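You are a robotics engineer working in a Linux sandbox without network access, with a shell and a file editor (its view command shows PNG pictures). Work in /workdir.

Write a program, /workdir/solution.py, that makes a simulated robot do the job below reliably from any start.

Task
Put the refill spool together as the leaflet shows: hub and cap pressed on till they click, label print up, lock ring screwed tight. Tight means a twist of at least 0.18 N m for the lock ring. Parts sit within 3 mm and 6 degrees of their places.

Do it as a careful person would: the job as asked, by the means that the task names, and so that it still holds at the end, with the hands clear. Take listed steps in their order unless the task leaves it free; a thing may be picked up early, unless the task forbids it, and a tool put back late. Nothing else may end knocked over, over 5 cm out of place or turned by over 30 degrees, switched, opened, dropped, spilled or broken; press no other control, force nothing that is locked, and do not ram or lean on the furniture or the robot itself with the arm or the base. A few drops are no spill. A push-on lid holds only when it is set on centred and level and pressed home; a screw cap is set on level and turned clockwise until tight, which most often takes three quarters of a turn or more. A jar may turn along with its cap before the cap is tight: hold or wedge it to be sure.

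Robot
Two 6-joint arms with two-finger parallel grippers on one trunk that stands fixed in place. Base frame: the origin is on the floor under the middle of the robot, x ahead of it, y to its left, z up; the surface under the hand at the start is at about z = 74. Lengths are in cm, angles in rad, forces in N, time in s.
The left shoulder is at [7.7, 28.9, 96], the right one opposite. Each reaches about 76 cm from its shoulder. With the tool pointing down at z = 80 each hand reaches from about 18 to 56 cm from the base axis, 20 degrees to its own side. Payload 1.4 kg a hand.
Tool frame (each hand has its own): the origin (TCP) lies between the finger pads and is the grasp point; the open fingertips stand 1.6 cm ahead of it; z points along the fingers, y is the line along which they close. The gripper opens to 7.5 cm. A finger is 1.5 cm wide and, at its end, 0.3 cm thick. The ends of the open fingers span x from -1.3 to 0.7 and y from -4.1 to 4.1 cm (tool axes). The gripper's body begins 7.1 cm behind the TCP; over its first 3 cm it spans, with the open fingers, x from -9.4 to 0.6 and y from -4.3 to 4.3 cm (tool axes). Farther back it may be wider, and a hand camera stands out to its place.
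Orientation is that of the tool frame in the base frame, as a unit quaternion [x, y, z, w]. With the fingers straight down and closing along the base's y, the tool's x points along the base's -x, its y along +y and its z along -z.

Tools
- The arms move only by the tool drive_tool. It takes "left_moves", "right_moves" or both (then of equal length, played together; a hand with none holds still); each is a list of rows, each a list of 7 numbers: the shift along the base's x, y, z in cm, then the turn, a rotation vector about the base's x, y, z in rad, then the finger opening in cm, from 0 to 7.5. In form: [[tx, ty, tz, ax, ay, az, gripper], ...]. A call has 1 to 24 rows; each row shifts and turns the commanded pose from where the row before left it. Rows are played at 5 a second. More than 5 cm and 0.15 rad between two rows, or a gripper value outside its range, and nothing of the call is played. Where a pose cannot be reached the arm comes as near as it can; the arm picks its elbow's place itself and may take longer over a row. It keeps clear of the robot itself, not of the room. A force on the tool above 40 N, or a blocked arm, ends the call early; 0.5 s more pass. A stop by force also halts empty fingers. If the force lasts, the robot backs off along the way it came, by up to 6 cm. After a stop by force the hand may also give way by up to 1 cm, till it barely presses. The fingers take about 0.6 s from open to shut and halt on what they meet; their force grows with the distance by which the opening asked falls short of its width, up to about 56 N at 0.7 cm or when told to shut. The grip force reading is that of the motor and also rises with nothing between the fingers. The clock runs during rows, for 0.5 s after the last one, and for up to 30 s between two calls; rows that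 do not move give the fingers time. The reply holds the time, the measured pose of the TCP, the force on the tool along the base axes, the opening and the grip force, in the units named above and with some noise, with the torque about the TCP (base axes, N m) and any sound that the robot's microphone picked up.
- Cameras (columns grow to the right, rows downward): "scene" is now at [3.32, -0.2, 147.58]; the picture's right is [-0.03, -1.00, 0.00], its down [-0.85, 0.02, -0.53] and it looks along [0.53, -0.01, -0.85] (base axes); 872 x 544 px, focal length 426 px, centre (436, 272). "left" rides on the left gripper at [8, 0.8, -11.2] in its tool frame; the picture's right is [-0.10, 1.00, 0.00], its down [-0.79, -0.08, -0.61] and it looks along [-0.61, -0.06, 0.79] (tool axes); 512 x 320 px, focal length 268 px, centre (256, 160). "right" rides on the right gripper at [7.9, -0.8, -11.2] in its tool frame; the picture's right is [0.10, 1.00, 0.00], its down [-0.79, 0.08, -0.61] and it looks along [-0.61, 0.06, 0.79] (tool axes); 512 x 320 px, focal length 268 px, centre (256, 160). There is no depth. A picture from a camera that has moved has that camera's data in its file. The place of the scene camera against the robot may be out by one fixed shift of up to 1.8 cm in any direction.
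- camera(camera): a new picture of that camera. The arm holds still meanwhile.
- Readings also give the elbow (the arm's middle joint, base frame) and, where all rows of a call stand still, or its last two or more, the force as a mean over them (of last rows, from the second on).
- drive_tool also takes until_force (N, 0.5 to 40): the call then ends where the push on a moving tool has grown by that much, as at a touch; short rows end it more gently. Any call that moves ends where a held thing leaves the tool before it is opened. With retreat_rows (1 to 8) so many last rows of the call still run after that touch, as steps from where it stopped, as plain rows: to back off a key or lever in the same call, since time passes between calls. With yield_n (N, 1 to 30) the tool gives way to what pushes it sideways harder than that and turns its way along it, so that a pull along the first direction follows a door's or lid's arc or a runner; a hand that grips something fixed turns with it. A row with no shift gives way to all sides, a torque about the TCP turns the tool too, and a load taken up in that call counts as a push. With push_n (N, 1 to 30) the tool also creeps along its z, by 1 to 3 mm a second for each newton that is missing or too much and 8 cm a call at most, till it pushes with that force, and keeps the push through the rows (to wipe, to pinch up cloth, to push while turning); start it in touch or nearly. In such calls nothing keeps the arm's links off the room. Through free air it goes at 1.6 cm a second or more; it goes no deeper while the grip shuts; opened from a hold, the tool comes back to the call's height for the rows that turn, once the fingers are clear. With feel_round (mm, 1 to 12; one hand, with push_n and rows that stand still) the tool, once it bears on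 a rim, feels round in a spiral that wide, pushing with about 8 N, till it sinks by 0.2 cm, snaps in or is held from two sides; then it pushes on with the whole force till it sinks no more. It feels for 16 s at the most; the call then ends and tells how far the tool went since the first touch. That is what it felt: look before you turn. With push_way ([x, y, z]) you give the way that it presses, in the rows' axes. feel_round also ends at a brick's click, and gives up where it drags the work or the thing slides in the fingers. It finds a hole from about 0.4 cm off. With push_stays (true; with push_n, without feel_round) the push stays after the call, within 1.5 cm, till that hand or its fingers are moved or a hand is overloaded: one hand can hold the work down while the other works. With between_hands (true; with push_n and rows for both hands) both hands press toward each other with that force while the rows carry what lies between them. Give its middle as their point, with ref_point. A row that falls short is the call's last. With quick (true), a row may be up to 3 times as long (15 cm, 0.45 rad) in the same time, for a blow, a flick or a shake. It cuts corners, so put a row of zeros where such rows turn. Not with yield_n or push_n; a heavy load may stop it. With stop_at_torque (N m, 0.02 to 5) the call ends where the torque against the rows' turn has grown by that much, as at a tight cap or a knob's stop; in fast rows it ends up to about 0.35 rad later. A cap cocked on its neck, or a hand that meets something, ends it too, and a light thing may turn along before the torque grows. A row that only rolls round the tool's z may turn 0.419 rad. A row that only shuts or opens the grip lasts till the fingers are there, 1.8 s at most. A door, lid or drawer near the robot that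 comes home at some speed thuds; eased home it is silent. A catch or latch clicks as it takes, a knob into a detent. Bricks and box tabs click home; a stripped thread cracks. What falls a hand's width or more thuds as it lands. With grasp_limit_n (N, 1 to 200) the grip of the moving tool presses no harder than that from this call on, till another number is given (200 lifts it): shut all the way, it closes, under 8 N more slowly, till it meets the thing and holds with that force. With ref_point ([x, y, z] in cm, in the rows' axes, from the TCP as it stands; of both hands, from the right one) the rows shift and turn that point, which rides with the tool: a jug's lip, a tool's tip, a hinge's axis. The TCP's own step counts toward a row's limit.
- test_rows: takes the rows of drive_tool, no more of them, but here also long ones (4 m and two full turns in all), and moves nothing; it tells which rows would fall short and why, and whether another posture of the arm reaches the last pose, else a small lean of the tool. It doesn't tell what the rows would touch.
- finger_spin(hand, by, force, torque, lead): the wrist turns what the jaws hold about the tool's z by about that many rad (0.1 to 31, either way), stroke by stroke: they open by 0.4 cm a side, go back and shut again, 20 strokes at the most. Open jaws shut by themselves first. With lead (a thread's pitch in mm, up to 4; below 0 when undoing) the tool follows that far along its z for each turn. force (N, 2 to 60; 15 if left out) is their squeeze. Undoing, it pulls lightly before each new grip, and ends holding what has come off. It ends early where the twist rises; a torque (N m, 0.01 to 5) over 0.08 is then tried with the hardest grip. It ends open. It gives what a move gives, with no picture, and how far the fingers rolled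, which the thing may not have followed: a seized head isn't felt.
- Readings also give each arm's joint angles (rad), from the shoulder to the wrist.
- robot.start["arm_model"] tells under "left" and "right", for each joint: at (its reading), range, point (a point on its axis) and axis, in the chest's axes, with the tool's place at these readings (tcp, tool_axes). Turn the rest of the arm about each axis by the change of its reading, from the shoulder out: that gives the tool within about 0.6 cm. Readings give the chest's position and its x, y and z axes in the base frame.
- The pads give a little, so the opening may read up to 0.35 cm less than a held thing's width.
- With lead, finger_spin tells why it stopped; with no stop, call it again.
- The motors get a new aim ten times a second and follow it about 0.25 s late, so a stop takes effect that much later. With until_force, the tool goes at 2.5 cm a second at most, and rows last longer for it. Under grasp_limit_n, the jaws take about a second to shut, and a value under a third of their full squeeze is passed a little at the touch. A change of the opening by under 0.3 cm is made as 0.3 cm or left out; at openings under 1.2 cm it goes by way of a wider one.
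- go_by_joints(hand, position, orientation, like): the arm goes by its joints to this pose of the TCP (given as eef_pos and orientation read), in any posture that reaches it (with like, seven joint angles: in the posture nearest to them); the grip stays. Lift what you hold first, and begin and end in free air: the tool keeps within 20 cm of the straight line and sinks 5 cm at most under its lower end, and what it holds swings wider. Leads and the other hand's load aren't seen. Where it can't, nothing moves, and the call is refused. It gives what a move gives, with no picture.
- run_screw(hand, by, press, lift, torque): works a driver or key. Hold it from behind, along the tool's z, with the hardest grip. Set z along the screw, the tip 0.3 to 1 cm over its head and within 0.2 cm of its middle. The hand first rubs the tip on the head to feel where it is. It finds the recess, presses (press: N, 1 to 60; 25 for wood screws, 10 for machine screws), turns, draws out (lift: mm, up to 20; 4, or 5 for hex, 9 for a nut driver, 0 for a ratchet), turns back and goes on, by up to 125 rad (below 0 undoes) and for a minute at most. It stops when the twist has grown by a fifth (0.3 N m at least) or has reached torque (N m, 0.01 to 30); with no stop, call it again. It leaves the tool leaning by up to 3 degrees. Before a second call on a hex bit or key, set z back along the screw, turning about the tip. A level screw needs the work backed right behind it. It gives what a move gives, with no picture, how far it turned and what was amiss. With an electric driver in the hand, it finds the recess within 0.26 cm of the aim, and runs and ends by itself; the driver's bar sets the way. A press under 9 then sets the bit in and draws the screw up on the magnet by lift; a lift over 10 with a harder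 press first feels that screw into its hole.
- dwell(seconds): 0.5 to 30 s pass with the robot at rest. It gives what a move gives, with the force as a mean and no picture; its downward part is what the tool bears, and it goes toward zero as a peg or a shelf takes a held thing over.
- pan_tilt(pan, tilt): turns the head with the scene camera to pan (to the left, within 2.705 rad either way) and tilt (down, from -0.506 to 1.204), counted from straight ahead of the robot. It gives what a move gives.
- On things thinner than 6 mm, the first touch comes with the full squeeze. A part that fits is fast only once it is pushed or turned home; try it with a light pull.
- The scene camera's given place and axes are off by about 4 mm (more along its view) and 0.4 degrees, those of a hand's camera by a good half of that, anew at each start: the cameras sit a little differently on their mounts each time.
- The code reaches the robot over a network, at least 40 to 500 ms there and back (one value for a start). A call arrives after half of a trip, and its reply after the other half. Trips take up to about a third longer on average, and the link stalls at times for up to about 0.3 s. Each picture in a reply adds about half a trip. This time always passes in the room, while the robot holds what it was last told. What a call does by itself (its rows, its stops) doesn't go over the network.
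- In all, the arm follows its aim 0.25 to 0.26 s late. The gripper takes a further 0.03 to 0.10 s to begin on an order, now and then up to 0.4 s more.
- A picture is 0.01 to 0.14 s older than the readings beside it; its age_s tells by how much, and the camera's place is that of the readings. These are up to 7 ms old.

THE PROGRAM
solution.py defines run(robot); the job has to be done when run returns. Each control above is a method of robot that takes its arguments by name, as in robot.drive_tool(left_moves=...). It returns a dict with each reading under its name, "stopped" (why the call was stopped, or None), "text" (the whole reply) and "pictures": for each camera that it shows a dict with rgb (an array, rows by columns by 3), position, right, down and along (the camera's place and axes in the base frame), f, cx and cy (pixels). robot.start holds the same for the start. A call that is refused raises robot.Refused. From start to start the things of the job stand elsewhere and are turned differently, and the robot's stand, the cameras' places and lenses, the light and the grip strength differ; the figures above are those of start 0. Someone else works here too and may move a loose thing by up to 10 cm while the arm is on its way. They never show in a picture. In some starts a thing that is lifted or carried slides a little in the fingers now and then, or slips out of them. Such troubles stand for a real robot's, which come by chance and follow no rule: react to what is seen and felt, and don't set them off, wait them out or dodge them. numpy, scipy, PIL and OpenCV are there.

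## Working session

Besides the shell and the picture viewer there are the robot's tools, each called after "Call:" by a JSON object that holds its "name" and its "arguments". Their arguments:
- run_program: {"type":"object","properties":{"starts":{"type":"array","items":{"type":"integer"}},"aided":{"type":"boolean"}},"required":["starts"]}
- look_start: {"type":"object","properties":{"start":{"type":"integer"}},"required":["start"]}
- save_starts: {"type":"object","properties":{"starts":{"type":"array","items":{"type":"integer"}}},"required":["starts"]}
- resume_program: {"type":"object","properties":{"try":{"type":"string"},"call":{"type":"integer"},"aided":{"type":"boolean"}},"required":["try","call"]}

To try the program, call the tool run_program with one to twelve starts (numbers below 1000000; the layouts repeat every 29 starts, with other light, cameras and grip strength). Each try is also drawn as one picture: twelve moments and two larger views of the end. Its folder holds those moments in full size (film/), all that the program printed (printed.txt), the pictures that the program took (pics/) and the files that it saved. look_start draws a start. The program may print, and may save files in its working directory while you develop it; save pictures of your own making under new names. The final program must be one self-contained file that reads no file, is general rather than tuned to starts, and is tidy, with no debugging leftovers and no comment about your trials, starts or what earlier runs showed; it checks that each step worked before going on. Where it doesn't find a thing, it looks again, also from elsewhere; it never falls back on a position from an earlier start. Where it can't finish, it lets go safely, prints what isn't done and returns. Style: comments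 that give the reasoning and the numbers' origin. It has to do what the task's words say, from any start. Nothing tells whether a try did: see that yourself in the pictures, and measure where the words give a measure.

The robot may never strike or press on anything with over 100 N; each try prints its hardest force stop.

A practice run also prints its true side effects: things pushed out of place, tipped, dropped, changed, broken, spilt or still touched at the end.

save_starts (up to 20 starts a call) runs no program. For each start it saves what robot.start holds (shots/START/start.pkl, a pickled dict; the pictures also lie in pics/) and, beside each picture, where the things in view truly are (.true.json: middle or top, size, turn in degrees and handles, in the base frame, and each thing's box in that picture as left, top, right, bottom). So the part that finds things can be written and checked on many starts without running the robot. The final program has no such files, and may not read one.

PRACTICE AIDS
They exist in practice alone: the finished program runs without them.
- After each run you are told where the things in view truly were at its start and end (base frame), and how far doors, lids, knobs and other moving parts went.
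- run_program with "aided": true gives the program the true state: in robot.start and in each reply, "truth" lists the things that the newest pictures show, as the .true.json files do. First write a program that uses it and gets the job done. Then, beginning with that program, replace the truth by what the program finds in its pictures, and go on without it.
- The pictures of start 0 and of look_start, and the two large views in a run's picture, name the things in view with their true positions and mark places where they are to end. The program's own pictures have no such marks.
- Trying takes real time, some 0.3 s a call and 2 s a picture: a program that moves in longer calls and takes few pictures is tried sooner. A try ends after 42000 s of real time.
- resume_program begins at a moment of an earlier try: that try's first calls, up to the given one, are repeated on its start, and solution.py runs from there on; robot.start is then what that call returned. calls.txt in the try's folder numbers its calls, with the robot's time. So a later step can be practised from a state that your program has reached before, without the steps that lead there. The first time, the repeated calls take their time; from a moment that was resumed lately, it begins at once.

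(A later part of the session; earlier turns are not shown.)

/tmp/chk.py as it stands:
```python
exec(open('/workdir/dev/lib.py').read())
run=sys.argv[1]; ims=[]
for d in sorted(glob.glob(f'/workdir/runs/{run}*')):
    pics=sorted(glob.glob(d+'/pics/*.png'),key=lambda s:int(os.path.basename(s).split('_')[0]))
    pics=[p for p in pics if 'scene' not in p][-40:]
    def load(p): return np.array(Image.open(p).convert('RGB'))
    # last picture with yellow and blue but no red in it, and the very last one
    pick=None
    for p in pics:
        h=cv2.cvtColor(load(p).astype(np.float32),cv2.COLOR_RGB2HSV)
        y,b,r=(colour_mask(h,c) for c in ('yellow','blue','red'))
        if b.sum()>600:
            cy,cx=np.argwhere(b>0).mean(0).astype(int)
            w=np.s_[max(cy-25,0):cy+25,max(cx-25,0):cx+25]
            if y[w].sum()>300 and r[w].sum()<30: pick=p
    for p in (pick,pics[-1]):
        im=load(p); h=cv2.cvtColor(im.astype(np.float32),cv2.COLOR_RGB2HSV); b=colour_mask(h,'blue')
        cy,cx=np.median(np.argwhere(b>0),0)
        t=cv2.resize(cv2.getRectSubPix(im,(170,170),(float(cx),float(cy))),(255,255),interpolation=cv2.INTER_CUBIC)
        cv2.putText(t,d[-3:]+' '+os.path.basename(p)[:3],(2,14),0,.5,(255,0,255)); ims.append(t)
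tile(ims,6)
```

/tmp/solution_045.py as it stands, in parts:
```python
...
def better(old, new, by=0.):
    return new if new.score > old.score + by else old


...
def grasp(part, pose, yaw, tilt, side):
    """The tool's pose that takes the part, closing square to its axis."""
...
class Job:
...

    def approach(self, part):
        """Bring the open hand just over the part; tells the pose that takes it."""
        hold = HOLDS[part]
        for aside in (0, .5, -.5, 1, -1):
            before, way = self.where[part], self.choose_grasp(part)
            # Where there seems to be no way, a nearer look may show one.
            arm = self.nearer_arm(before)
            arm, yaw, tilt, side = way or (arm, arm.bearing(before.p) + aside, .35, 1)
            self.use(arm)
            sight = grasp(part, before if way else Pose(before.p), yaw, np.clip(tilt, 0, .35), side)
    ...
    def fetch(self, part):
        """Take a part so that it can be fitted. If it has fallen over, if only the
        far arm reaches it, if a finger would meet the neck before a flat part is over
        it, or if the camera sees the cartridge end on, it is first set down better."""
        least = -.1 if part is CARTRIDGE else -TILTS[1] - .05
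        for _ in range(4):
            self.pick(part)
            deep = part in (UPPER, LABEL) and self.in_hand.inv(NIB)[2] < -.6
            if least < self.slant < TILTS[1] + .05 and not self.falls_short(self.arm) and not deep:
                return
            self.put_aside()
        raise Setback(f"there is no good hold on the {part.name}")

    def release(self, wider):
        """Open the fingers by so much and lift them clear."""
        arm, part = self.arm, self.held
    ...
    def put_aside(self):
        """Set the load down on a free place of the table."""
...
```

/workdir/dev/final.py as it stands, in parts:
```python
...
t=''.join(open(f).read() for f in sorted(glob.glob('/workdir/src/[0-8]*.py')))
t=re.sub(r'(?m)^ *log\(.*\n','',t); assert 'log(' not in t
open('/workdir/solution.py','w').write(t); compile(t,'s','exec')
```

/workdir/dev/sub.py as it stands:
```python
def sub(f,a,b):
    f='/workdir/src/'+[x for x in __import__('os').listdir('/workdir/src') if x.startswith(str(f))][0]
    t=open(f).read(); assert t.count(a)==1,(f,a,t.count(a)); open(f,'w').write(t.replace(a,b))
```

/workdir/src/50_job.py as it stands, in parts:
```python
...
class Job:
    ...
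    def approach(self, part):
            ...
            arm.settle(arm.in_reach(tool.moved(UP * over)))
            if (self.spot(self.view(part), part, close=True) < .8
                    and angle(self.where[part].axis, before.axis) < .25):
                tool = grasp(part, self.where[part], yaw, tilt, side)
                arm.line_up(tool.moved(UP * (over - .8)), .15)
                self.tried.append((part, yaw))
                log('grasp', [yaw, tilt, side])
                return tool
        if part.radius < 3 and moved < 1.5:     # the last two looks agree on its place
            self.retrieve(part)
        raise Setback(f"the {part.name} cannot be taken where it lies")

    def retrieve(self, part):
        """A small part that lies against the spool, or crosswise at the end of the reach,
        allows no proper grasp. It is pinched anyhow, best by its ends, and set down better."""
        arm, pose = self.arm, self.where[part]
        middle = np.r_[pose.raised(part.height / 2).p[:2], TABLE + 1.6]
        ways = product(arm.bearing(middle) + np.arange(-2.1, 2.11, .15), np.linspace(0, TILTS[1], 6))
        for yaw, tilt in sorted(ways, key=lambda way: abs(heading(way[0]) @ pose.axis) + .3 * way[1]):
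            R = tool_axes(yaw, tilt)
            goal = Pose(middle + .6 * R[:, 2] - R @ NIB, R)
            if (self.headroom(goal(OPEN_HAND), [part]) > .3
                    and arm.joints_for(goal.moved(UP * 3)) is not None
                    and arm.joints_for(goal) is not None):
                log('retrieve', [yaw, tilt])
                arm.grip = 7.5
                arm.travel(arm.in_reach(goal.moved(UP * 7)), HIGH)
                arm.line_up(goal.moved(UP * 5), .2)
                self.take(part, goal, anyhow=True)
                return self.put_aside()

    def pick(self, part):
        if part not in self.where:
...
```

View /tmp/z.png

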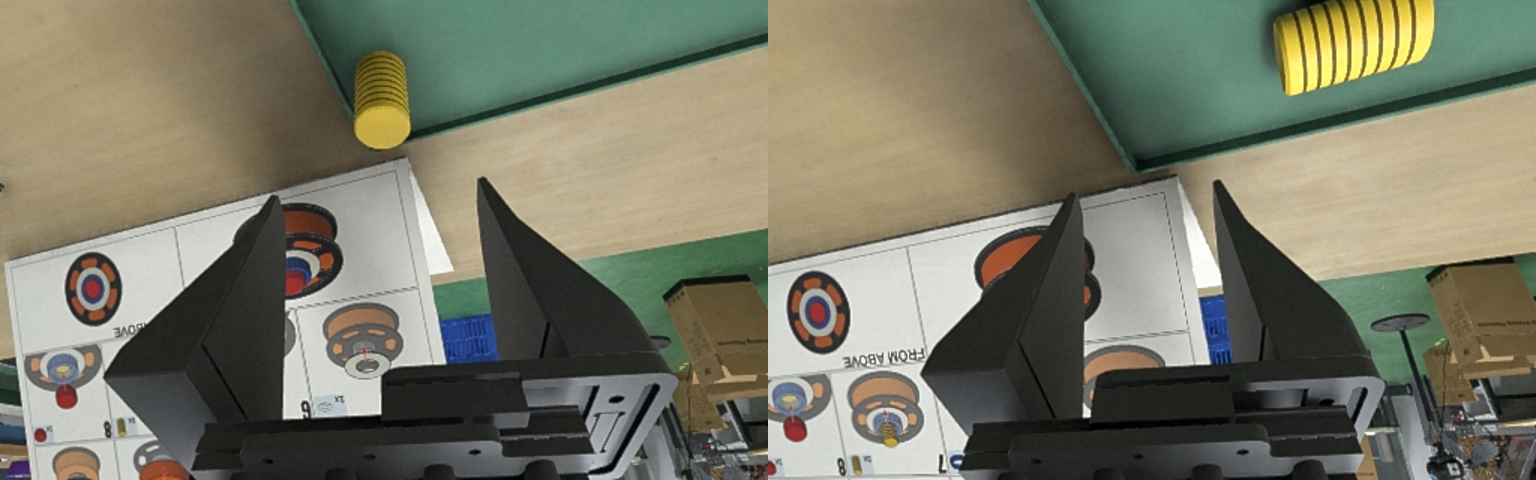

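```bash
cd /workdir && sed -i 's/for p in (pick,pics\[-1\]):/for p in (pick or pics[-1],pics[-1]):/' /tmp/chk.py && sed -i 's/cy,cx=np.median(np.argwhere(b>0),0)/cy,cx=np.median(np.argwhere(b>0),0) if b.any() else (160,256)/' /tmp/chk.py && python3 /tmp/chk.py 046; cat dev/build.py dev/e8.py dev/sub.py; ls runs | tail -26; sed -n 300,370p src/50_job.py
```

```text
"""python3 dev/build.py [main file]: joins src/[0-8]*.py and an optional experiment into solution.py"""
import glob,sys
t=''.join(open(f).read() for f in sorted(glob.glob('/workdir/src/[0-8]*.py')))
for f in sys.argv[1:]: t+='\n\n'+open(f).read()
open('/workdir/solution.py','w').write(t)
# topple test (aided only): parts are let go crosswise far out, or near the spool
_bring=Job.bring_over; DONE=set()
def bring(self,part,spin=None):
    st=self.robot.start; seed=int(abs(st['left_eef_pos'][0]*100))
    natural=abs(st['pictures']['left']['position'][1]-48.99)<.05 or not st.get('truth')
    if not natural and part not in DONE and (part is CARTRIDGE or part is HUB and seed%3==0 or part is RING and seed%3==1):
        DONE.add(part); arm=self.arm; rng=np.random.default_rng(seed+PARTS.index(part))
        far=part is HUB or part is CARTRIDGE and rng.random()<.6
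        if far:
            way=heading(arm.bearing(arm.tool.p))
            for s in (rng.choice([-1,1])*np.array([1,-1])):
                g=Pose(arm.tool.p+UP*.5,turn(way*.7*s)@tool_axes(arm.bearing(arm.tool.p),.45))
                if arm.joints_for(g,0) is not None: break
            arm.move(arm.in_reach(g),step=1.5)
        else:
            R=self.choose_set_down(self.seat(part),5,self.fitted,spin).R
            top=max(SEATS[p]+p.height for p in self.fitted)-SEATS[part]
            goal=self.over_spool(R,top+3); h=self.safe_height(goal); d=apart(arm.tool,goal)
            g=between(arm.tool,goal,max(1-rng.uniform(7.2,9)/d,0)); g=Pose(np.r_[g.p[:2],h],g.R)
            arm.travel(arm.in_reach(g),h,2.5)
        arm.set_grip(arm.opening+1.5); arm.set_grip(0)
        log('DROP',part,far)
        raise Setback('test drop')
    return _bring(self,part,spin)
Job.bring_over=bring
_r8=run
def run(robot):
    _r8(robot)
    raise SystemError('test build, not for handing in')
def sub(f,a,b):
    f='/workdir/src/'+[x for x in __import__('os').listdir('/workdir/src') if x.startswith(str(f))][0]
    t=open(f).read(); assert t.count(a)==1,(f,a,t.count(a)); open(f,'w').write(t.replace(a,b))
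045_start210
045_start211
046_start212
046_start213
046_start214
046_start215
046_start216
046_start217
046_start218
046_start219
046_start220
046_start221
046_start222
046_start228
047_start215
047_start78
047_start79
047_start80
047_start81
047_start82
047_start83
047_start84
047_start85
047_start86
047_start87
047_start88
        """Find the spool by its widest part, then by its hub's neck."""
        widest = self.widest
        before = self.where[widest]
        view.built_in = self.fitted
        view.riders = [(part, self.where[part].p[2] - before.p[2]) for part in self.fitted
                       if SEATS[part] + part.height > SEATS[widest] + widest.height]
        moved = self.spot(view, widest, close)
        view.riders = []
        self.shift_spool(self.where[widest].p - before.p, but=widest)
        view.solids += [(part, self.where[part]) for part in self.fitted]
        if widest is not LOWER and CAP not in self.fitted and view is not self.table:
            # The wide parts have little more than a millimetre of play on the hub.
            middle = Pose(np.r_[self.where[widest].p[:2], self.where[HUB].p[2]])
            seen = view.refine(HUB, middle, [.15, .15, .03, .002, .002, .01], (4, 2.5, 2))
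            log('neck', HUB, seen)
            trusted = seen.score > .6 and apart(seen.pose, middle) < .3
            self.where[HUB] = middle.moved((seen.pose.p - middle.p) * [1, 1, 0] * trusted)
        return moved

    def spot_through(self, view):
        """A wide load hides all of the spool but the neck, seen through its hole."""
        view.built_in = self.fitted
        view.solids += [(part, self.where[part]) for part in self.fitted]
        spread = [.4, .4, .15, .002, .002, .01]
        shifts = np.array([(x, y, 0) for x, y in product(np.arange(-.6, .61, .1), repeat=2)])
        seen = better(view.refine(HUB, self.where[HUB], spread),
                      view.refine(HUB, view.likeliest(HUB, [self.where[HUB]], shifts), spread))
        log('through', HUB, seen, seen.pose.p - self.where[HUB].p)
        if seen.score > SEEN:
            self.shift_spool(seen.pose.p - self.where[HUB].p)

    def seat(self, part):
        """The middle of the part's underside once it is fitted."""
        guide = HUB if HUB in self.fitted else LOWER
        return self.where[guide].p + UP * (SEATS[part] - SEATS[guide])

    @property
    def slipped(self):
        return self.arm.opening < self.width - .6

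    def check_load(self, view):
        """See that the part is still in the hand, and how it sits there."""
        part, tool = self.held, self.arm.tool
        if self.slipped:
            raise Setback(f"the {part.name} has slipped out of the fingers")

        def end_on(pose):       # seen so, the cartridge does not show how it leans
            return part is CARTRIDGE and view.faces(pose, .33)
        if end_on(tool @ self.in_hand):
            return
        spread = [.3, .3, .3, .04, .04, .04]
        seen = view.refine(part, tool @ self.in_hand, spread)
        if seen.score < .8:
            # It can only have slid along the pads, or turned between them.
            turned = [tool @ Pose(NIB, turn([0, a, 0])) @ self.in_hand.moved(-NIB)
                      for a in np.arange(-.5, .51, .1)]
            slides = np.array(list(product(np.arange(-1.2, 1.21, .2), repeat=2))) @ tool.R.T[::2]
            other = view.refine(part, view.likeliest(part, turned, slides), spread)
            seen = seen if end_on(other.pose) else better(seen, other, .05)
        log('load', part, seen, (tool.inv @ seen.pose).p - self.in_hand.p)
        if seen.score > SEEN:
            # Sightings are averaged, unless the part has slid.
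            now = tool.inv @ seen.pose
            slid = (np.linalg.norm(now.p - self.in_hand.p) > .4
                    or angle(now.axis, self.in_hand.axis) > .05)
            self.in_hand = now if slid else between(self.in_hand, now, .6)

    # -- Planning ------------------------------------------------------------

    def headroom(self, points, skip=(), margin=.8):
        """How far the points clear the tops of the parts under them."""
```

View /tmp/z.png

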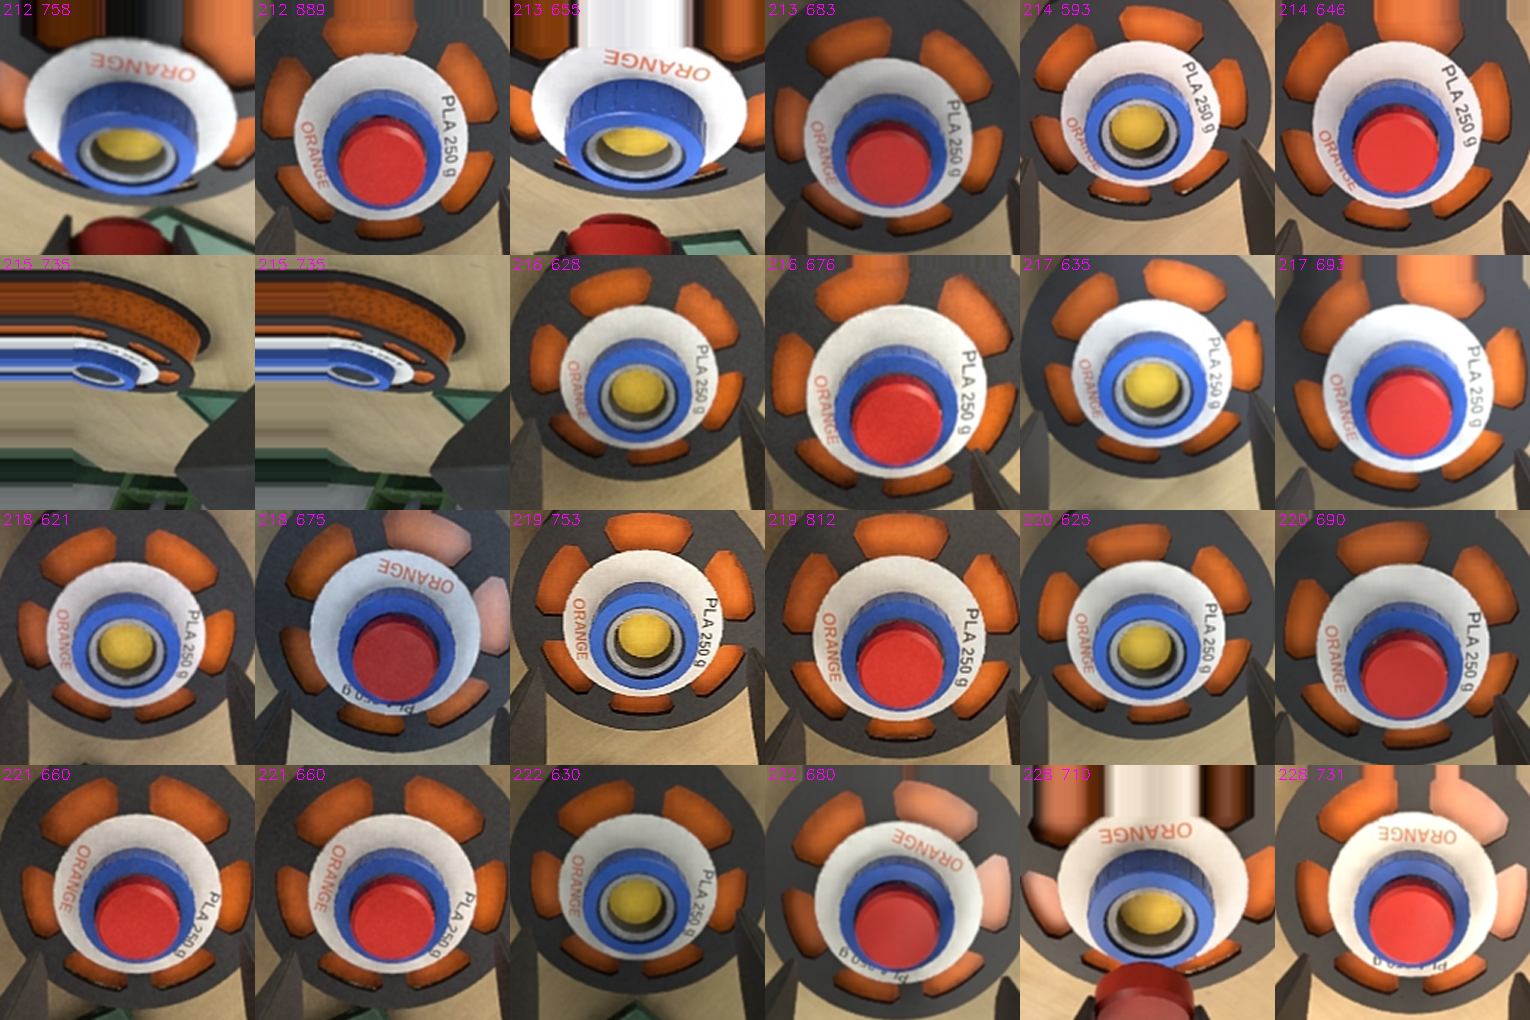

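```bash
cd /workdir && ls runs/046_start221/pics | tail -14; cat runs/046_start221/printed.txt; cat /tmp/seq.py; python3 /tmp/seq.py runs/046_start221 575 665 4 /tmp/y.png
python3 - <<'E'
exec(open('dev/sub.py').read())
sub(50,'''    def approach(self, part):
        """Bring the open hand just over the part; tells the pose that takes it."""''','''    def approach(self, part, retrieved=False):
        """Bring the open hand just over the part; tells the pose that takes it."""''')
sub(50,'''        if part.radius < 3 and moved < 1.5:     # the last two looks agree on its place
            self.retrieve(part)
        raise''','''        # A pinch by guess needs the last two looks to agree on the place.
        if part.radius < 3 and moved < 1.5 and not retrieved and self.retrieve(part):
            return self.approach(part, retrieved=True)
        raise''')
sub(50,'''allows no proper grasp. It is pinched anyhow, best by its ends, and set down better."""''','''allows no proper grasp. It is pinched anyhow, best by its ends, and set down better.
        Tells whether the hand gets at it."""''')
sub(50,'''                return self.put_aside()

    def pick''','''                self.put_aside()
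                return True
        return False

    def pick''')
E
diff <(python3 - <<'E'
import glob,re
t=''.join(open(f).read() for f in sorted(glob.glob('/workdir/src/[0-8]*.py')))
print(re.sub(r'(?m)^ *log\(.*\n','',t),end='')
E
) /tmp/solution_045.py
```

```text
616_right.json
616_right.png
626_right.json
626_right.png
631_right.json
631_right.png
637_right.json
637_right.png
642_right.json
642_right.png
654_right.json
654_right.png
660_left.json
660_left.png
The spool is put together.
exec(open('/workdir/dev/lib.py').read())
d,a,b,cols=sys.argv[1],int(sys.argv[2]),int(sys.argv[3]),int(sys.argv[4]); ims=[]
for p in sorted(glob.glob(f'/workdir/runs/{d}/pics/*.png'),key=lambda s:int(os.path.basename(s).split('_')[0])):
    n=int(os.path.basename(p).split('_')[0])
    if a<=n<=b:
        im=cv2.resize(np.array(Image.open(p).convert('RGB')),(320,200),interpolation=cv2.INTER_AREA); cv2.putText(im,os.path.basename(p)[:-4],(2,14),0,.5,(255,0,255)); ims.append(im)
tile(ims,cols,sys.argv[5])
1348,1349d1347
<         if abs(self.in_hand.axis[1]) > .5:      # held by its ends, it stays on its side
<             return self.arm.tool @ self.in_hand
1407c1405
<     def approach(self, part, retrieved=False):
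---
>     def approach(self, part):
1435,1437c1433,1434
<         # A pinch by guess needs the last two looks to agree on the place.
<         if part.radius < 3 and moved < 1.5 and not retrieved and self.retrieve(part):
<             return self.approach(part, retrieved=True)
---
>         if self.fitted and part.radius < 3:
>             self.draw_out(part)
1440,1452c1437,1449
<     def retrieve(self, part):
<         """A small part that lies against the spool, or crosswise at the end of the reach,
<         allows no proper grasp. It is pinched anyhow, best by its ends, and set down better.
<         Tells whether the hand gets at it."""
<         arm, pose = self.arm, self.where[part]
<         middle = np.r_[pose.raised(part.height / 2).p[:2], TABLE + 1.6]
<         ways = product(arm.bearing(middle) + np.arange(-2.1, 2.11, .15), np.linspace(0, TILTS[1], 6))
<         for yaw, tilt in sorted(ways, key=lambda way: abs(heading(way[0]) @ pose.axis) + .3 * way[1]):
<             R = tool_axes(yaw, tilt)
<             goal = Pose(middle + .6 * R[:, 2] - R @ NIB, R)
<             if (self.headroom(goal(OPEN_HAND), [part]) > .3
<                     and arm.joints_for(goal.moved(UP * 3)) is not None
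<                     and arm.joints_for(goal) is not None):
---
>     def draw_out(self, part):
>         """A small part that lies against the spool leaves no room for a proper grasp.
>         It is pinched anyhow, the fingers closing along the rim, and drawn away."""
>         arm = self.arm
>         middle = np.r_[self.where[part].raised(part.height / 2).p[:2], TABLE + 1]
>         off = (middle - self.where[LOWER].p) * [1, 1, 0]
>         if not LOWER.radius < np.linalg.norm(off) < LOWER.radius + 5:
>             return
>         for tilt, aside in product((0, .35, .7), (0, np.pi, .3, -.3, np.pi + .3, np.pi - .3)):
>             R = tool_axes(np.arctan2(off[1], off[0]) + aside, tilt)
>             goal = Pose(middle + .4 * unit(off) - R @ NIB, R)
>             if (self.headroom(goal(OPEN_HAND), [part]) > .3 and all(
>                     arm.joints_for(goal.moved(step)) is not None for step in (0, UP * 7, 5 * unit(off)))):
1454,1459c1451,1457
<                 arm.travel(arm.in_reach(goal.moved(UP * 7)), HIGH)
<                 arm.line_up(goal.moved(UP * 5), .2)
<                 self.take(part, goal, anyhow=True)
<                 self.put_aside()
<                 return True
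<         return False
---
>                 arm.travel(goal.moved(UP * 7), HIGH)
>                 arm.line_up(goal.moved(UP * 5.5), .2)
>                 if arm.descend(goal, .7) < 1:
>                     arm.set_grip(0, grasp_limit_n=12)
>                     arm.move(arm.tool.moved(5 * unit(off) + UP * .7), step=1.)
>                     arm.set_grip(7.5)
>                 return
1479,1480c1477
<         if not anyhow:      # the fingers have pushed it to the middle between them
<             self.in_hand.p[1] = np.sign(self.in_hand.p[1]) * hold.offset
---
>         self.in_hand.p[1] = np.sign(self.in_hand.p[1]) * hold.offsetTraceback (most recent call last):
  File "/tmp/seq.py", line 7, in <module>
    tile(ims,cols,sys.argv[5])
    ~~~~^^^^^^^^^^^^^^^^^^^^^^
  File "<string>", line 25, in tile
IndexError: list index out of range
```

View /tmp/y.png

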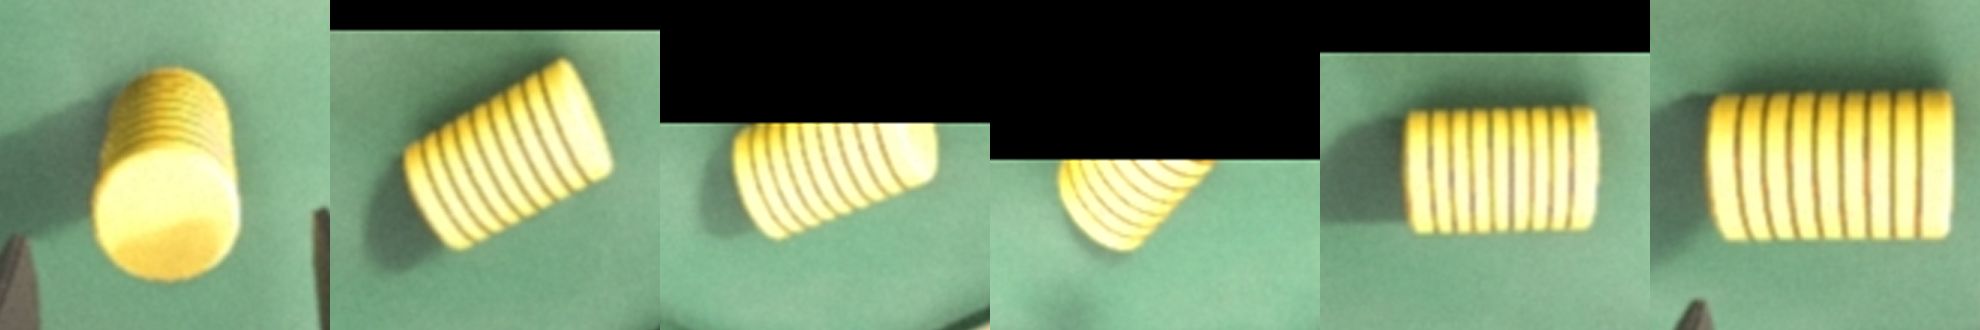

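```bash
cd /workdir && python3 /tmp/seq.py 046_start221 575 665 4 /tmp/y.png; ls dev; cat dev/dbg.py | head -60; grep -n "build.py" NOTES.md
```

```text
aside.py
bias.py
build.py
calls.py
calsec.py
cart.py
cart2.py
casts.py
casts2.py
casts3.py
dbg.py
e1.py
e2.py
e3.py
e4.py
e5.py
e6.py
e7.py
e8.py
elbow.py
final.py
joints.py
kin0.py
lab.py
lib.py
rel.py
resurvey.py
sheet.py
show.py
sub.py
sum.py
survey_all.py
surveys.py
vis0.py
wood.py
import pickle
np.set_printoptions(suppress=True,linewidth=200,precision=2)
TN={'lower flange':LOWER,'refill hub':HUB,'filament refill':REFILL,'upper flange':UPPER,'label ring':LABEL,'lock ring':RING,'desiccant cartridge':CARTRIDGE,'hub cap':CAP}
def tpose(t): return Pose([*t['centre'][:2],t['foot_top_z'][0]],turn(UP*np.radians(t['yaw']+30)))
class Spy:
    def __init__(s,robot):
        s.r=robot; s.start=robot.start; s.Refused=robot.Refused; s.log=[]; s.truth={}; s.see(robot.start); s.n=0; s.npic=0
    def see(s,r):
        for t in r.get('truth') or []:
            if t['name'] in TN: s.truth[TN[t['name']]]=t
    def __getattr__(s,name):
        def f(**k):
            r=getattr(s.r,name)(**k); s.see(r); G['out']+=[f"{s.n+1} HEARD {r['heard']}\n"] if r.get('heard') else []; s.n+=1; s.npic+=name=='camera'; s.log.append((name,k,{a:b for a,b in r.items() if a!='pictures'})); return r
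        return f
    def tt(s,*parts):
        return ' | '.join(f"{p.name[:6]} {s.truth[p]['centre']} tilt {s.truth[p]['tilt']} yaw {s.truth[p]['yaw']}" for p in parts)
def extra(r):
    keys=('time_s','left','right','chest','head')
    return ' / '.join(l for l in r['text'].split('\n') if not l.startswith(keys))
def state(a,tag=''):
    print(f"{tag:10s} p{a.tool.p} lean{np.degrees(-a.tool.axis[:2])} F{a.force} T{np.array(a.reply[a.side+'_ft_torque'])} op {a.opening} gf {a.reply[a.side+'_grip_force']} t {a.reply['time_s']} {extra(a.reply)[:300]}")
G={'fits':[],'out':[]}
_view=Arm.view
def _v(self,*a):
    v=G['view']=_view(self,*a); G['tool']=self.tool; G['opening']=self.opening; return v
Arm.view=_v
def dump():
    open('debug.txt','w').write(''.join(G['out']))
    pickle.dump(G['job'].robot.log,open('log.pkl','wb')); pickle.dump(G['fits'],open('fits.pkl','wb'))
def log(tag,*a):
    job=G['job']; spy=job.robot; out=[]
    for x in a:
        if isinstance(x,Part):
            t=spy.truth.get(x); out.append(x.name[:6]+(f" true {tpose(t).p} t{t['tilt']}" if t else ''))
        elif isinstance(x,Sighting) and x.pose is None: out.append('none')
        elif isinstance(x,Sighting): out.append(f"s{x.score:.2f} {x.pose.p} lean{np.degrees(x.pose.axis[:2])}")
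        elif isinstance(x,(float,list,np.ndarray)): out.append(str(np.round(np.array(x,float),2)))
        else: out.append(str(x))
    arm=job.arm; r=arm.reply
    S=[x for x in a if isinstance(x,Sighting)]
    if S and tag!='survey' and S[0].pose is not None and 'view' in G:
        v=G['view']; P=[x for x in a if isinstance(x,Part)][0]
        G['fits'].append(dict(n=spy.n,tag=tag,part=P.name,pose=(S[0].pose.p,S[0].pose.R),score=S[0].score,pic=spy.npic,cam=(v.pose.p,v.pose.R),f=v.f,tool=(G['tool'].p,G['tool'].R),opening=G['opening'],solids=[(q.name,w.p,w.R) for q,w in v.solids]+[(q.name,S[0].pose.raised(h).p,S[0].pose.R) for q,h in v.riders],truth={q.name:t for q,t in spy.truth.items()}))
    if tag=='aim':
        P=a[0]; g=HUB if HUB in job.fitted else LOWER; b=(arm.tool@job.in_hand).p-job.seat(P); t=tpose(spy.truth[P]).p-tpose(spy.truth[g]).p-UP*(SEATS[P]-SEATS[g]) if P in spy.truth else b*np.nan
        out=[P.name[:6],f'believed {b} true {t} err {np.linalg.norm((b-t)[:2]):.2f} lean {np.degrees((arm.tool@job.in_hand).axis[:2])} t{spy.truth[P]["tilt"] if P in spy.truth else ""}']
    if tag in('shut','press','state'): out.append(f"p{arm.tool.p} F{arm.force} Tz {r[arm.side+'_ft_torque'][2]} op {arm.opening} gf {r[arm.side+'_grip_force']} {extra(r)[:200]}")
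    G['out'].append(' '.join([f"{spy.n:3d} {arm.side[0]} {tag}",*out])+'\n')
def begin(robot):
    job=G['job']=Job(Spy(robot)); return job
def snapshot(job):
    P=lambda p:(p.p,p.R)
    arms=[{k:(P(v) if isinstance(v,Pose) else v) for k,v in a.__dict__.items() if k not in('robot','chain','ear')} for a in job.arms]
    s=dict(arms=arms,arm=job.arms.index(job.arm),where={p.name:P(w) for p,w in job.where.items()},fitted=[p.name for p in job.fitted],held=job.held and job.held.name,in_hand=P(job.in_hand),rims=job.rims,unsnapped=job.ear.owed,table=(job.table.rgb.astype(np.uint8),job.table.f,job.table.centre+.5,P(job.table.pose)),start=dict(job.robot.start))
    pickle.dump(s,open(f'snap{job.robot.n}.pkl','wb')); G['out'].append(f'SNAP {job.robot.n}\n')
def restore(robot,s):
    s=pickle.load(open(s,'rb')); spy=Spy(robot); spy.start=s['start']; job=G['job']=Job(spy); N={p.name:p for p in PARTS}
    for a,d in zip(job.arms,s['arms']):
        a.__dict__.update(d); a.read=Pose(*a.read)
    job.arm=job.arms[s['arm']]; job.where={N[n]:Pose(*w) for n,w in s['where'].items()}; job.fitted=[N[n] for n in s['fitted']]
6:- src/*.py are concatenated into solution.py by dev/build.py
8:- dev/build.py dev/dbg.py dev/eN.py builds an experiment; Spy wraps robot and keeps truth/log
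```

View /tmp/y.png

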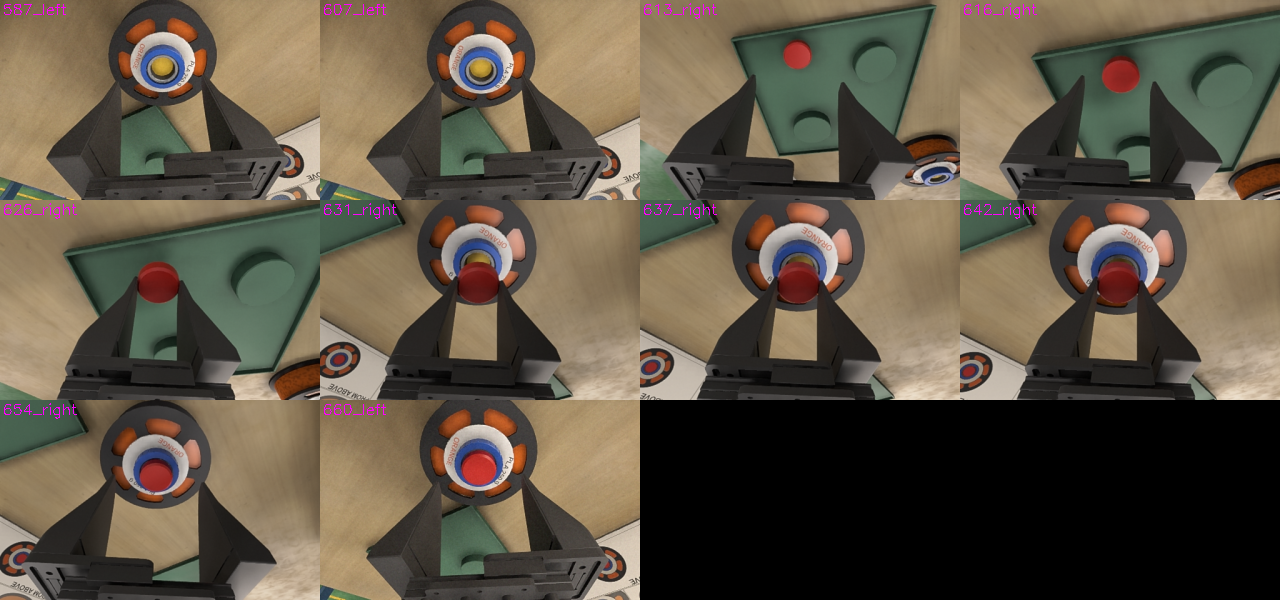

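```bash
cd /workdir && cat dev/e2.py && python3 dev/build.py dev/dbg.py dev/e2.py dev/e8.py && python3 -c "compile(open('solution.py').read(),'s','exec')"
```

```text
_run=run; _Job=Job
class Job(_Job):
    def __init__(self,robot):
        super().__init__(robot); G['job']=self
    def persist(self,step,*parts):
        log('STEP',*parts); super().persist(step,*parts); snapshot(self)
def run(robot):
    try: _run(Spy(robot))
    finally: dump()
```

Call:
{"name": "run_program", "arguments": {"starts": [81,80,85,88], "aided": true}}

```text
start 81: the program crashed; ended at 1365 s after 816 calls; force stops 0; side effects: none; picture: runs/048_start81/film.png
truly, at the start (base frame, cm): lower flange middle [51.8, 7.5, 74.6], turned -37.0 degrees; filament refill middle [53.4, 38.7, 76.2], turned -91.0 degrees; upper flange middle [56.0, -20.7, 76.4], turned -90.0 degrees; label ring middle [45.8, -32.7, 76.3], turned -90.0 degrees; desiccant cartridge middle [66.4, 31.3, 76.4], turned -144.0 degrees; refill hub middle [41.7, 30.4, 77.2], turned 125.0 degrees; lock ring middle [28.9, -15.0, 74.7], turned 25.0 degrees; hub cap middle [52.2, -40.6, 75.2], turned 5.0 degrees; flange tray middle [52.0, -25.5, 75.1], turned -90.0 degrees; refill tray middle [50.3, 34.2, 74.6], turned -91.0 degrees
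truly, at the end (base frame, cm): lower flange middle [36.1, -1.4, 74.6], turned 20.0 degrees; filament refill middle [36.0, -1.5, 76.2], turned -153.0 degrees; upper flange middle [36.1, -1.5, 78.4], turned -39.0 degrees; label ring middle [36.0, -1.5, 78.7], turned -52.0 degrees; desiccant cartridge middle [36.1, -1.5, 76.8], turned -6.0 degrees; refill hub middle [36.1, -1.4, 77.2], turned 173.0 degrees; lock ring middle [36.1, -1.4, 79.5], turned 23.0 degrees; hub cap middle [36.1, -1.4, 80.3], turned 127.0 degrees; refill tray middle [50.3, 34.2, 74.6], turned -91.0 degrees; near end flap middle [40.0, 78.5, 74.1], turned to 150.0 degrees (shut 0.0, open 170.0); flange tray middle [52.0, -25.5, 75.1], turned -90.0 degrees
truly, parts that move: near end flap turns from 0 (shut) to 170 (open) degrees: 150 at the start, 150 to 150 on the way, 150 at the end
Trying again: test drop.
Trying again: test drop.
The spool is put together.
Traceback (most recent call last):
  File "solution.py", line 2129, in run
    raise SystemError('test build, not for handing in')
SystemError: test build, not for handing in

start 80: the program crashed; ended at 1306 s after 957 calls; force stops 0; side effects: none; picture: runs/048_start80/film.png
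truly, at the start (base frame, cm): lower flange middle [48.3, 10.4, 74.6], turned 93.0 degrees; filament refill middle [55.3, 41.8, 76.2], turned -1.0 degrees; upper flange middle [56.0, -15.7, 76.4], turned -90.0 degrees; label ring middle [45.8, -27.7, 76.3], turned -90.0 degrees; desiccant cartridge middle [55.2, 27.0, 76.8], turned -44.0 degrees; refill hub middle [41.7, 43.6, 77.2], turned 153.0 degrees; lock ring middle [34.8, -16.0, 74.7], turned -51.0 degrees; hub cap middle [54.1, -31.6, 75.3], turned -25.0 degrees; refill tray middle [51.2, 39.1, 74.6], turned -96.0 degrees; flange tray middle [52.0, -20.5, 75.1], turned -90.0 degrees; refill spool leaflet middle [77.3, 9.8, 87.3], turned -89.0 degrees
truly, at the end (base frame, cm): lower flange middle [34.2, 5.0, 74.6], turned 47.0 degrees; filament refill middle [34.2, 5.0, 76.2], turned -59.0 degrees; upper flange middle [34.3, 5.0, 78.4], turned -15.0 degrees; label ring middle [34.3, 5.0, 78.7], turned -81.0 degrees; refill hub middle [34.2, 5.0, 77.2], turned 54.0 degrees; lock ring middle [34.2, 5.0, 79.5], turned -101.0 degrees; hub cap middle [34.2, 5.0, 80.3], turned 113.0 degrees; refill tray middle [51.2, 39.1, 74.6], turned -96.0 degrees; near end flap middle [40.0, 83.5, 74.1], turned to 150.0 degrees (shut 0.0, open 170.0)
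truly, parts that move: near end flap turns from 0 (shut) to 170 (open) degrees: 150 at the start, 150 to 150 on the way, 150 at the end
Trying again: test drop.
Trying again: test drop.
The spool is put together.
Traceback (most recent call last):
  File "solution.py", line 2129, in run
    raise SystemError('test build, not for handing in')
SystemError: test build, not for handing in

start 85: the program crashed; ended at 1058 s after 775 calls; force stops 0; side effects: none; picture: runs/048_start85/film.png
truly, at the start (base frame, cm): lower flange middle [52.7, 2.0, 74.6], turned -179.0 degrees; filament refill middle [54.1, 48.7, 76.2], turned 11.0 degrees; upper flange middle [55.7, -18.2, 76.4], turned -87.0 degrees; label ring middle [46.2, -30.7, 76.3], turned -87.0 degrees; desiccant cartridge middle [61.3, 37.3, 76.8], turned -122.0 degrees; refill hub middle [32.7, 30.8, 76.8], turned -36.0 degrees; lock ring middle [39.6, -2.3, 74.7], turned 152.0 degrees; hub cap middle [59.4, -33.3, 75.3], turned -81.0 degrees; refill tray middle [52.5, 41.7, 74.6], turned -88.0 degrees; flange tray middle [52.0, -23.2, 75.1], turned -87.0 degrees
truly, at the end (base frame, cm): lower flange middle [32.6, 9.7, 74.6], turned 174.0 degrees; filament refill middle [32.5, 9.7, 76.2], turned -22.0 degrees; upper flange middle [32.5, 9.7, 78.4], turned -68.0 degrees; label ring middle [32.5, 9.7, 78.7], turned -63.0 degrees; refill hub middle [32.6, 9.7, 77.2], turned -81.0 degrees; lock ring middle [32.6, 9.7, 79.5], turned -159.0 degrees; hub cap middle [32.6, 9.7, 80.3], turned -58.0 degrees; refill tray middle [52.5, 41.7, 74.6], turned -88.0 degrees; flange tray middle [52.0, -23.2, 75.1], turned -87.0 degrees; near end flap middle [40.0, 83.5, 74.1], turned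 to 150.0 degrees (shut 0.0, open 170.0)
truly, parts that move: near end flap turns from 0 (shut) to 170 (open) degrees: 150 at the start, 150 to 150 on the way, 150 at the end
Trying again: test drop.
The spool is put together.
Traceback (most recent call last):
  File "solution.py", line 2129, in run
    raise SystemError('test build, not for handing in')
SystemError: test build, not for handing in

start 88: the program crashed; ended at 1130 s after 720 calls; force stops 0; side effects: none; picture: runs/048_start88/film.png
truly, at the start (base frame, cm): lower flange middle [51.5, 14.3, 74.6], turned 171.0 degrees; filament refill middle [61.9, 42.9, 76.2], turned -88.0 degrees; upper flange middle [61.5, -18.7, 76.4], turned -89.0 degrees; label ring middle [51.5, -30.9, 76.3], turned -89.0 degrees; refill hub middle [48.2, 38.2, 77.2], turned -24.0 degrees; lock ring middle [43.3, -3.0, 74.7], turned 154.0 degrees; hub cap middle [61.1, -34.6, 75.3], turned -53.0 degrees; refill tray middle [56.1, 41.4, 74.6], turned -87.0 degrees; flange tray middle [57.6, -23.6, 75.1], turned -89.0 degrees
truly, at the end (base frame, cm): lower flange middle [33.1, 5.8, 74.6], turned -159.0 degrees; filament refill middle [33.1, 5.9, 76.2], turned -140.0 degrees; upper flange middle [33.0, 5.8, 78.4], turned 18.0 degrees; label ring middle [33.0, 5.9, 78.7], turned -53.0 degrees; refill hub middle [33.1, 5.8, 77.2], turned -83.0 degrees; lock ring middle [33.1, 5.8, 79.5], turned 174.0 degrees; hub cap middle [33.1, 5.8, 80.3], turned -26.0 degrees; refill tray middle [56.1, 41.4, 74.6], turned -87.0 degrees; near end flap middle [45.0, 83.5, 74.1], turned to 150.0 degrees (shut 0.0, open 170.0)
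truly, parts that move: near end flap turns from 0 (shut) to 170 (open) degrees: 150 at the start, 150 to 150 on the way, 150 at the end
Trying again: test drop.
The spool is put together.
Traceback (most recent call last):
  File "solution.py", line 2129, in run
    raise SystemError('test build, not for handing in')
SystemError: test build, not for handing in
```

```bash
cd /workdir && cp /tmp/solution_045.py solution.py && for d in runs/048*; do echo == $d; grep -v Traceback $d/printed.txt | head -20; grep -E "DROP|retrieve|SETBACK|aside" $d/debug.txt | cut -c1-150; done
```

```text
== runs/048_start80
Trying again: test drop.
Trying again: test drop.
The spool is put together.
  File "<frozen runpy>", line 203, in _run_module_as_main
  File "<frozen runpy>", line 88, in _run_code
  File "solution.py", line 2129, in run
    raise SystemError('test build, not for handing in')
SystemError: test build, not for handing in
285 r DROP lock r true [34.9 -5.1 72.9] t64 False
285 r SETBACK test drop
314 l retrieve [-1.8  0. ]
378 l aside -0.89 False
700 l DROP desicc true [41.  12.7 73.5] t90 False
700 l SETBACK test drop
734 r aside -1.22 False
771 r aside -0.92 False
== runs/048_start81
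Trying again: test drop.
Trying again: test drop.
The spool is put together.
  File "<frozen runpy>", line 203, in _run_module_as_main
  File "<frozen runpy>", line 88, in _run_code
  File "solution.py", line 2129, in run
    raise SystemError('test build, not for handing in')
SystemError: test build, not for handing in
 86 l DROP hub true [39.4 23.5 74.1] t87 True
 86 l SETBACK test drop
122 r aside -0.85 False
593 l DROP desicc true [67.4 22.9 73.4] t90 True
593 l SETBACK test drop
617 l retrieve [-0.41  0.7 ]
672 l aside -0.9 False
== runs/048_start85
Trying again: test drop.
The spool is put together.
  File "<frozen runpy>", line 203, in _run_module_as_main
  File "<frozen runpy>", line 88, in _run_code
  File "solution.py", line 2129, in run
    raise SystemError('test build, not for handing in')
SystemError: test build, not for handing in
521 l DROP desicc true [64.5 30.2 74.1] t76 True
521 l SETBACK test drop
547 l retrieve [0.46 0.56]
612 l aside 0.95 False
== runs/048_start88
Trying again: test drop.
The spool is put together.
  File "<frozen runpy>", line 203, in _run_module_as_main
  File "<frozen runpy>", line 88, in _run_code
  File "solution.py", line 2129, in run
    raise SystemError('test build, not for handing in')
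SystemError: test build, not for handing in
532 l DROP desicc true [58.2 31.5 74. ] t90 True
532 l SETBACK test drop
558 l aside -0.89 False
```

```bash
cd /workdir && cmp solution.py /tmp/solution_045.py && echo "solution = 045"; ls runs | tail -5
```

```text
solution = 045
047_start88
048_start80
048_start81
048_start85
048_start88
```

```bash
cd /workdir && python3 -c "
import runpy; m=runpy.run_path('solution.py'); print('run defined:', callable(m['run']))"; echo '-- leftovers:'; grep -nE "log\(|open\(|pickle|truth|imwrite|\.save\(|test build|SystemError|start [0-9]+|trial" solution.py; echo '-- head:'; head -14 solution.py; echo '-- prints in the 24 unaided tries:'; for d in runs/045* runs/046*; do echo "$(basename $d): $(tr '\n' ' ' < $d/printed.txt | cut -c1-330)"; done
```

```text
run defined: True
-- leftovers:
-- head:
"""Puts the refill spool together in the leaflet's order: lower flange, hub,
refill, upper flange, label ring, lock ring, desiccant cartridge, cap.

The scene camera tells roughly where the parts are. As the arms' readings are
millimetres and degrees off, every grasp and every fit is aimed by a hand
camera, which sees the load and the spool in one picture. Each step is checked
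(by sight, by the click, by touch or by the twist) and tried again if need be.

Lengths are in cm, angles in rad and forces in N, in the robot's base frame.
"""
import re
from collections import namedtuple
from contextlib import suppress
from functools import partial
-- prints in the 24 unaided tries:
045_start200: The spool is put together. 
045_start201: Trying again: the label ring has not come to sit on its place. Trying again: the fingers missed the label ring. Trying again: the cap does not click. The spool is put together. 
045_start202: The spool is put together. 
045_start203: Trying again: the right arm was stopped: stopped in row 4 (right hand): the held thing left the tool; the commanded pose is now the measured one. Trying again: the left arm was stopped: stopped in row 2 (left hand): the held thing left the tool; the commanded pose is now the measured one. The spool is put together. 
045_start204: The spool is put together. 
045_start205: The spool is put together. 
045_start206: The spool is put together. 
045_start207: Trying again: the hub has not come to sit on its place. The spool is put together. 
045_start208: The spool is put together. 
045_start209: Trying again: the fingers missed the refill. The spool is put together. 
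045_start210: Trying again: the left arm was stopped: stopped in row 8 (left hand): the held thing left the tool; the commanded pose is now the measured one. The spool is put together. 
045_start211: The spool is put together. 
046_start212: Trying again: the lock ring has not come to sit on its place. Trying again: the cap does not slide on. The spool is put together. 
046_start213: The spool is put together. 
046_start214: The spool is put together. 
046_start215: Trying again: the desiccant cartridge cannot be taken where it lies. Trying again: the desiccant cartridge cannot be taken where it lies. Trying again: the desiccant cartridge cannot be taken where it lies. Trying again: the desiccant cartridge cannot be taken where it lies. Trying again: the desiccant cartridge cannot be taken 
046_start216: The spool is put together. 
046_start217: The spool is put together. 
046_start218: The spool is put together. 
046_start219: Trying again: the label ring has not come to sit on its place. Trying again: the fingers were stopped above the label ring. Trying again: the fingers missed the label ring. The spool is put together. 
046_start220: The spool is put together. 
046_start221: The spool is put together. 
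046_start222: The spool is put together. 
046_start228: Trying again: the right arm was stopped: stopped in row 2 (right hand): the held thing left the tool; the commanded pose is now the measured one. Trying again: the label ring has not come to sit on its place. Trying again: the fingers missed the label ring. The spool is put together. 
```

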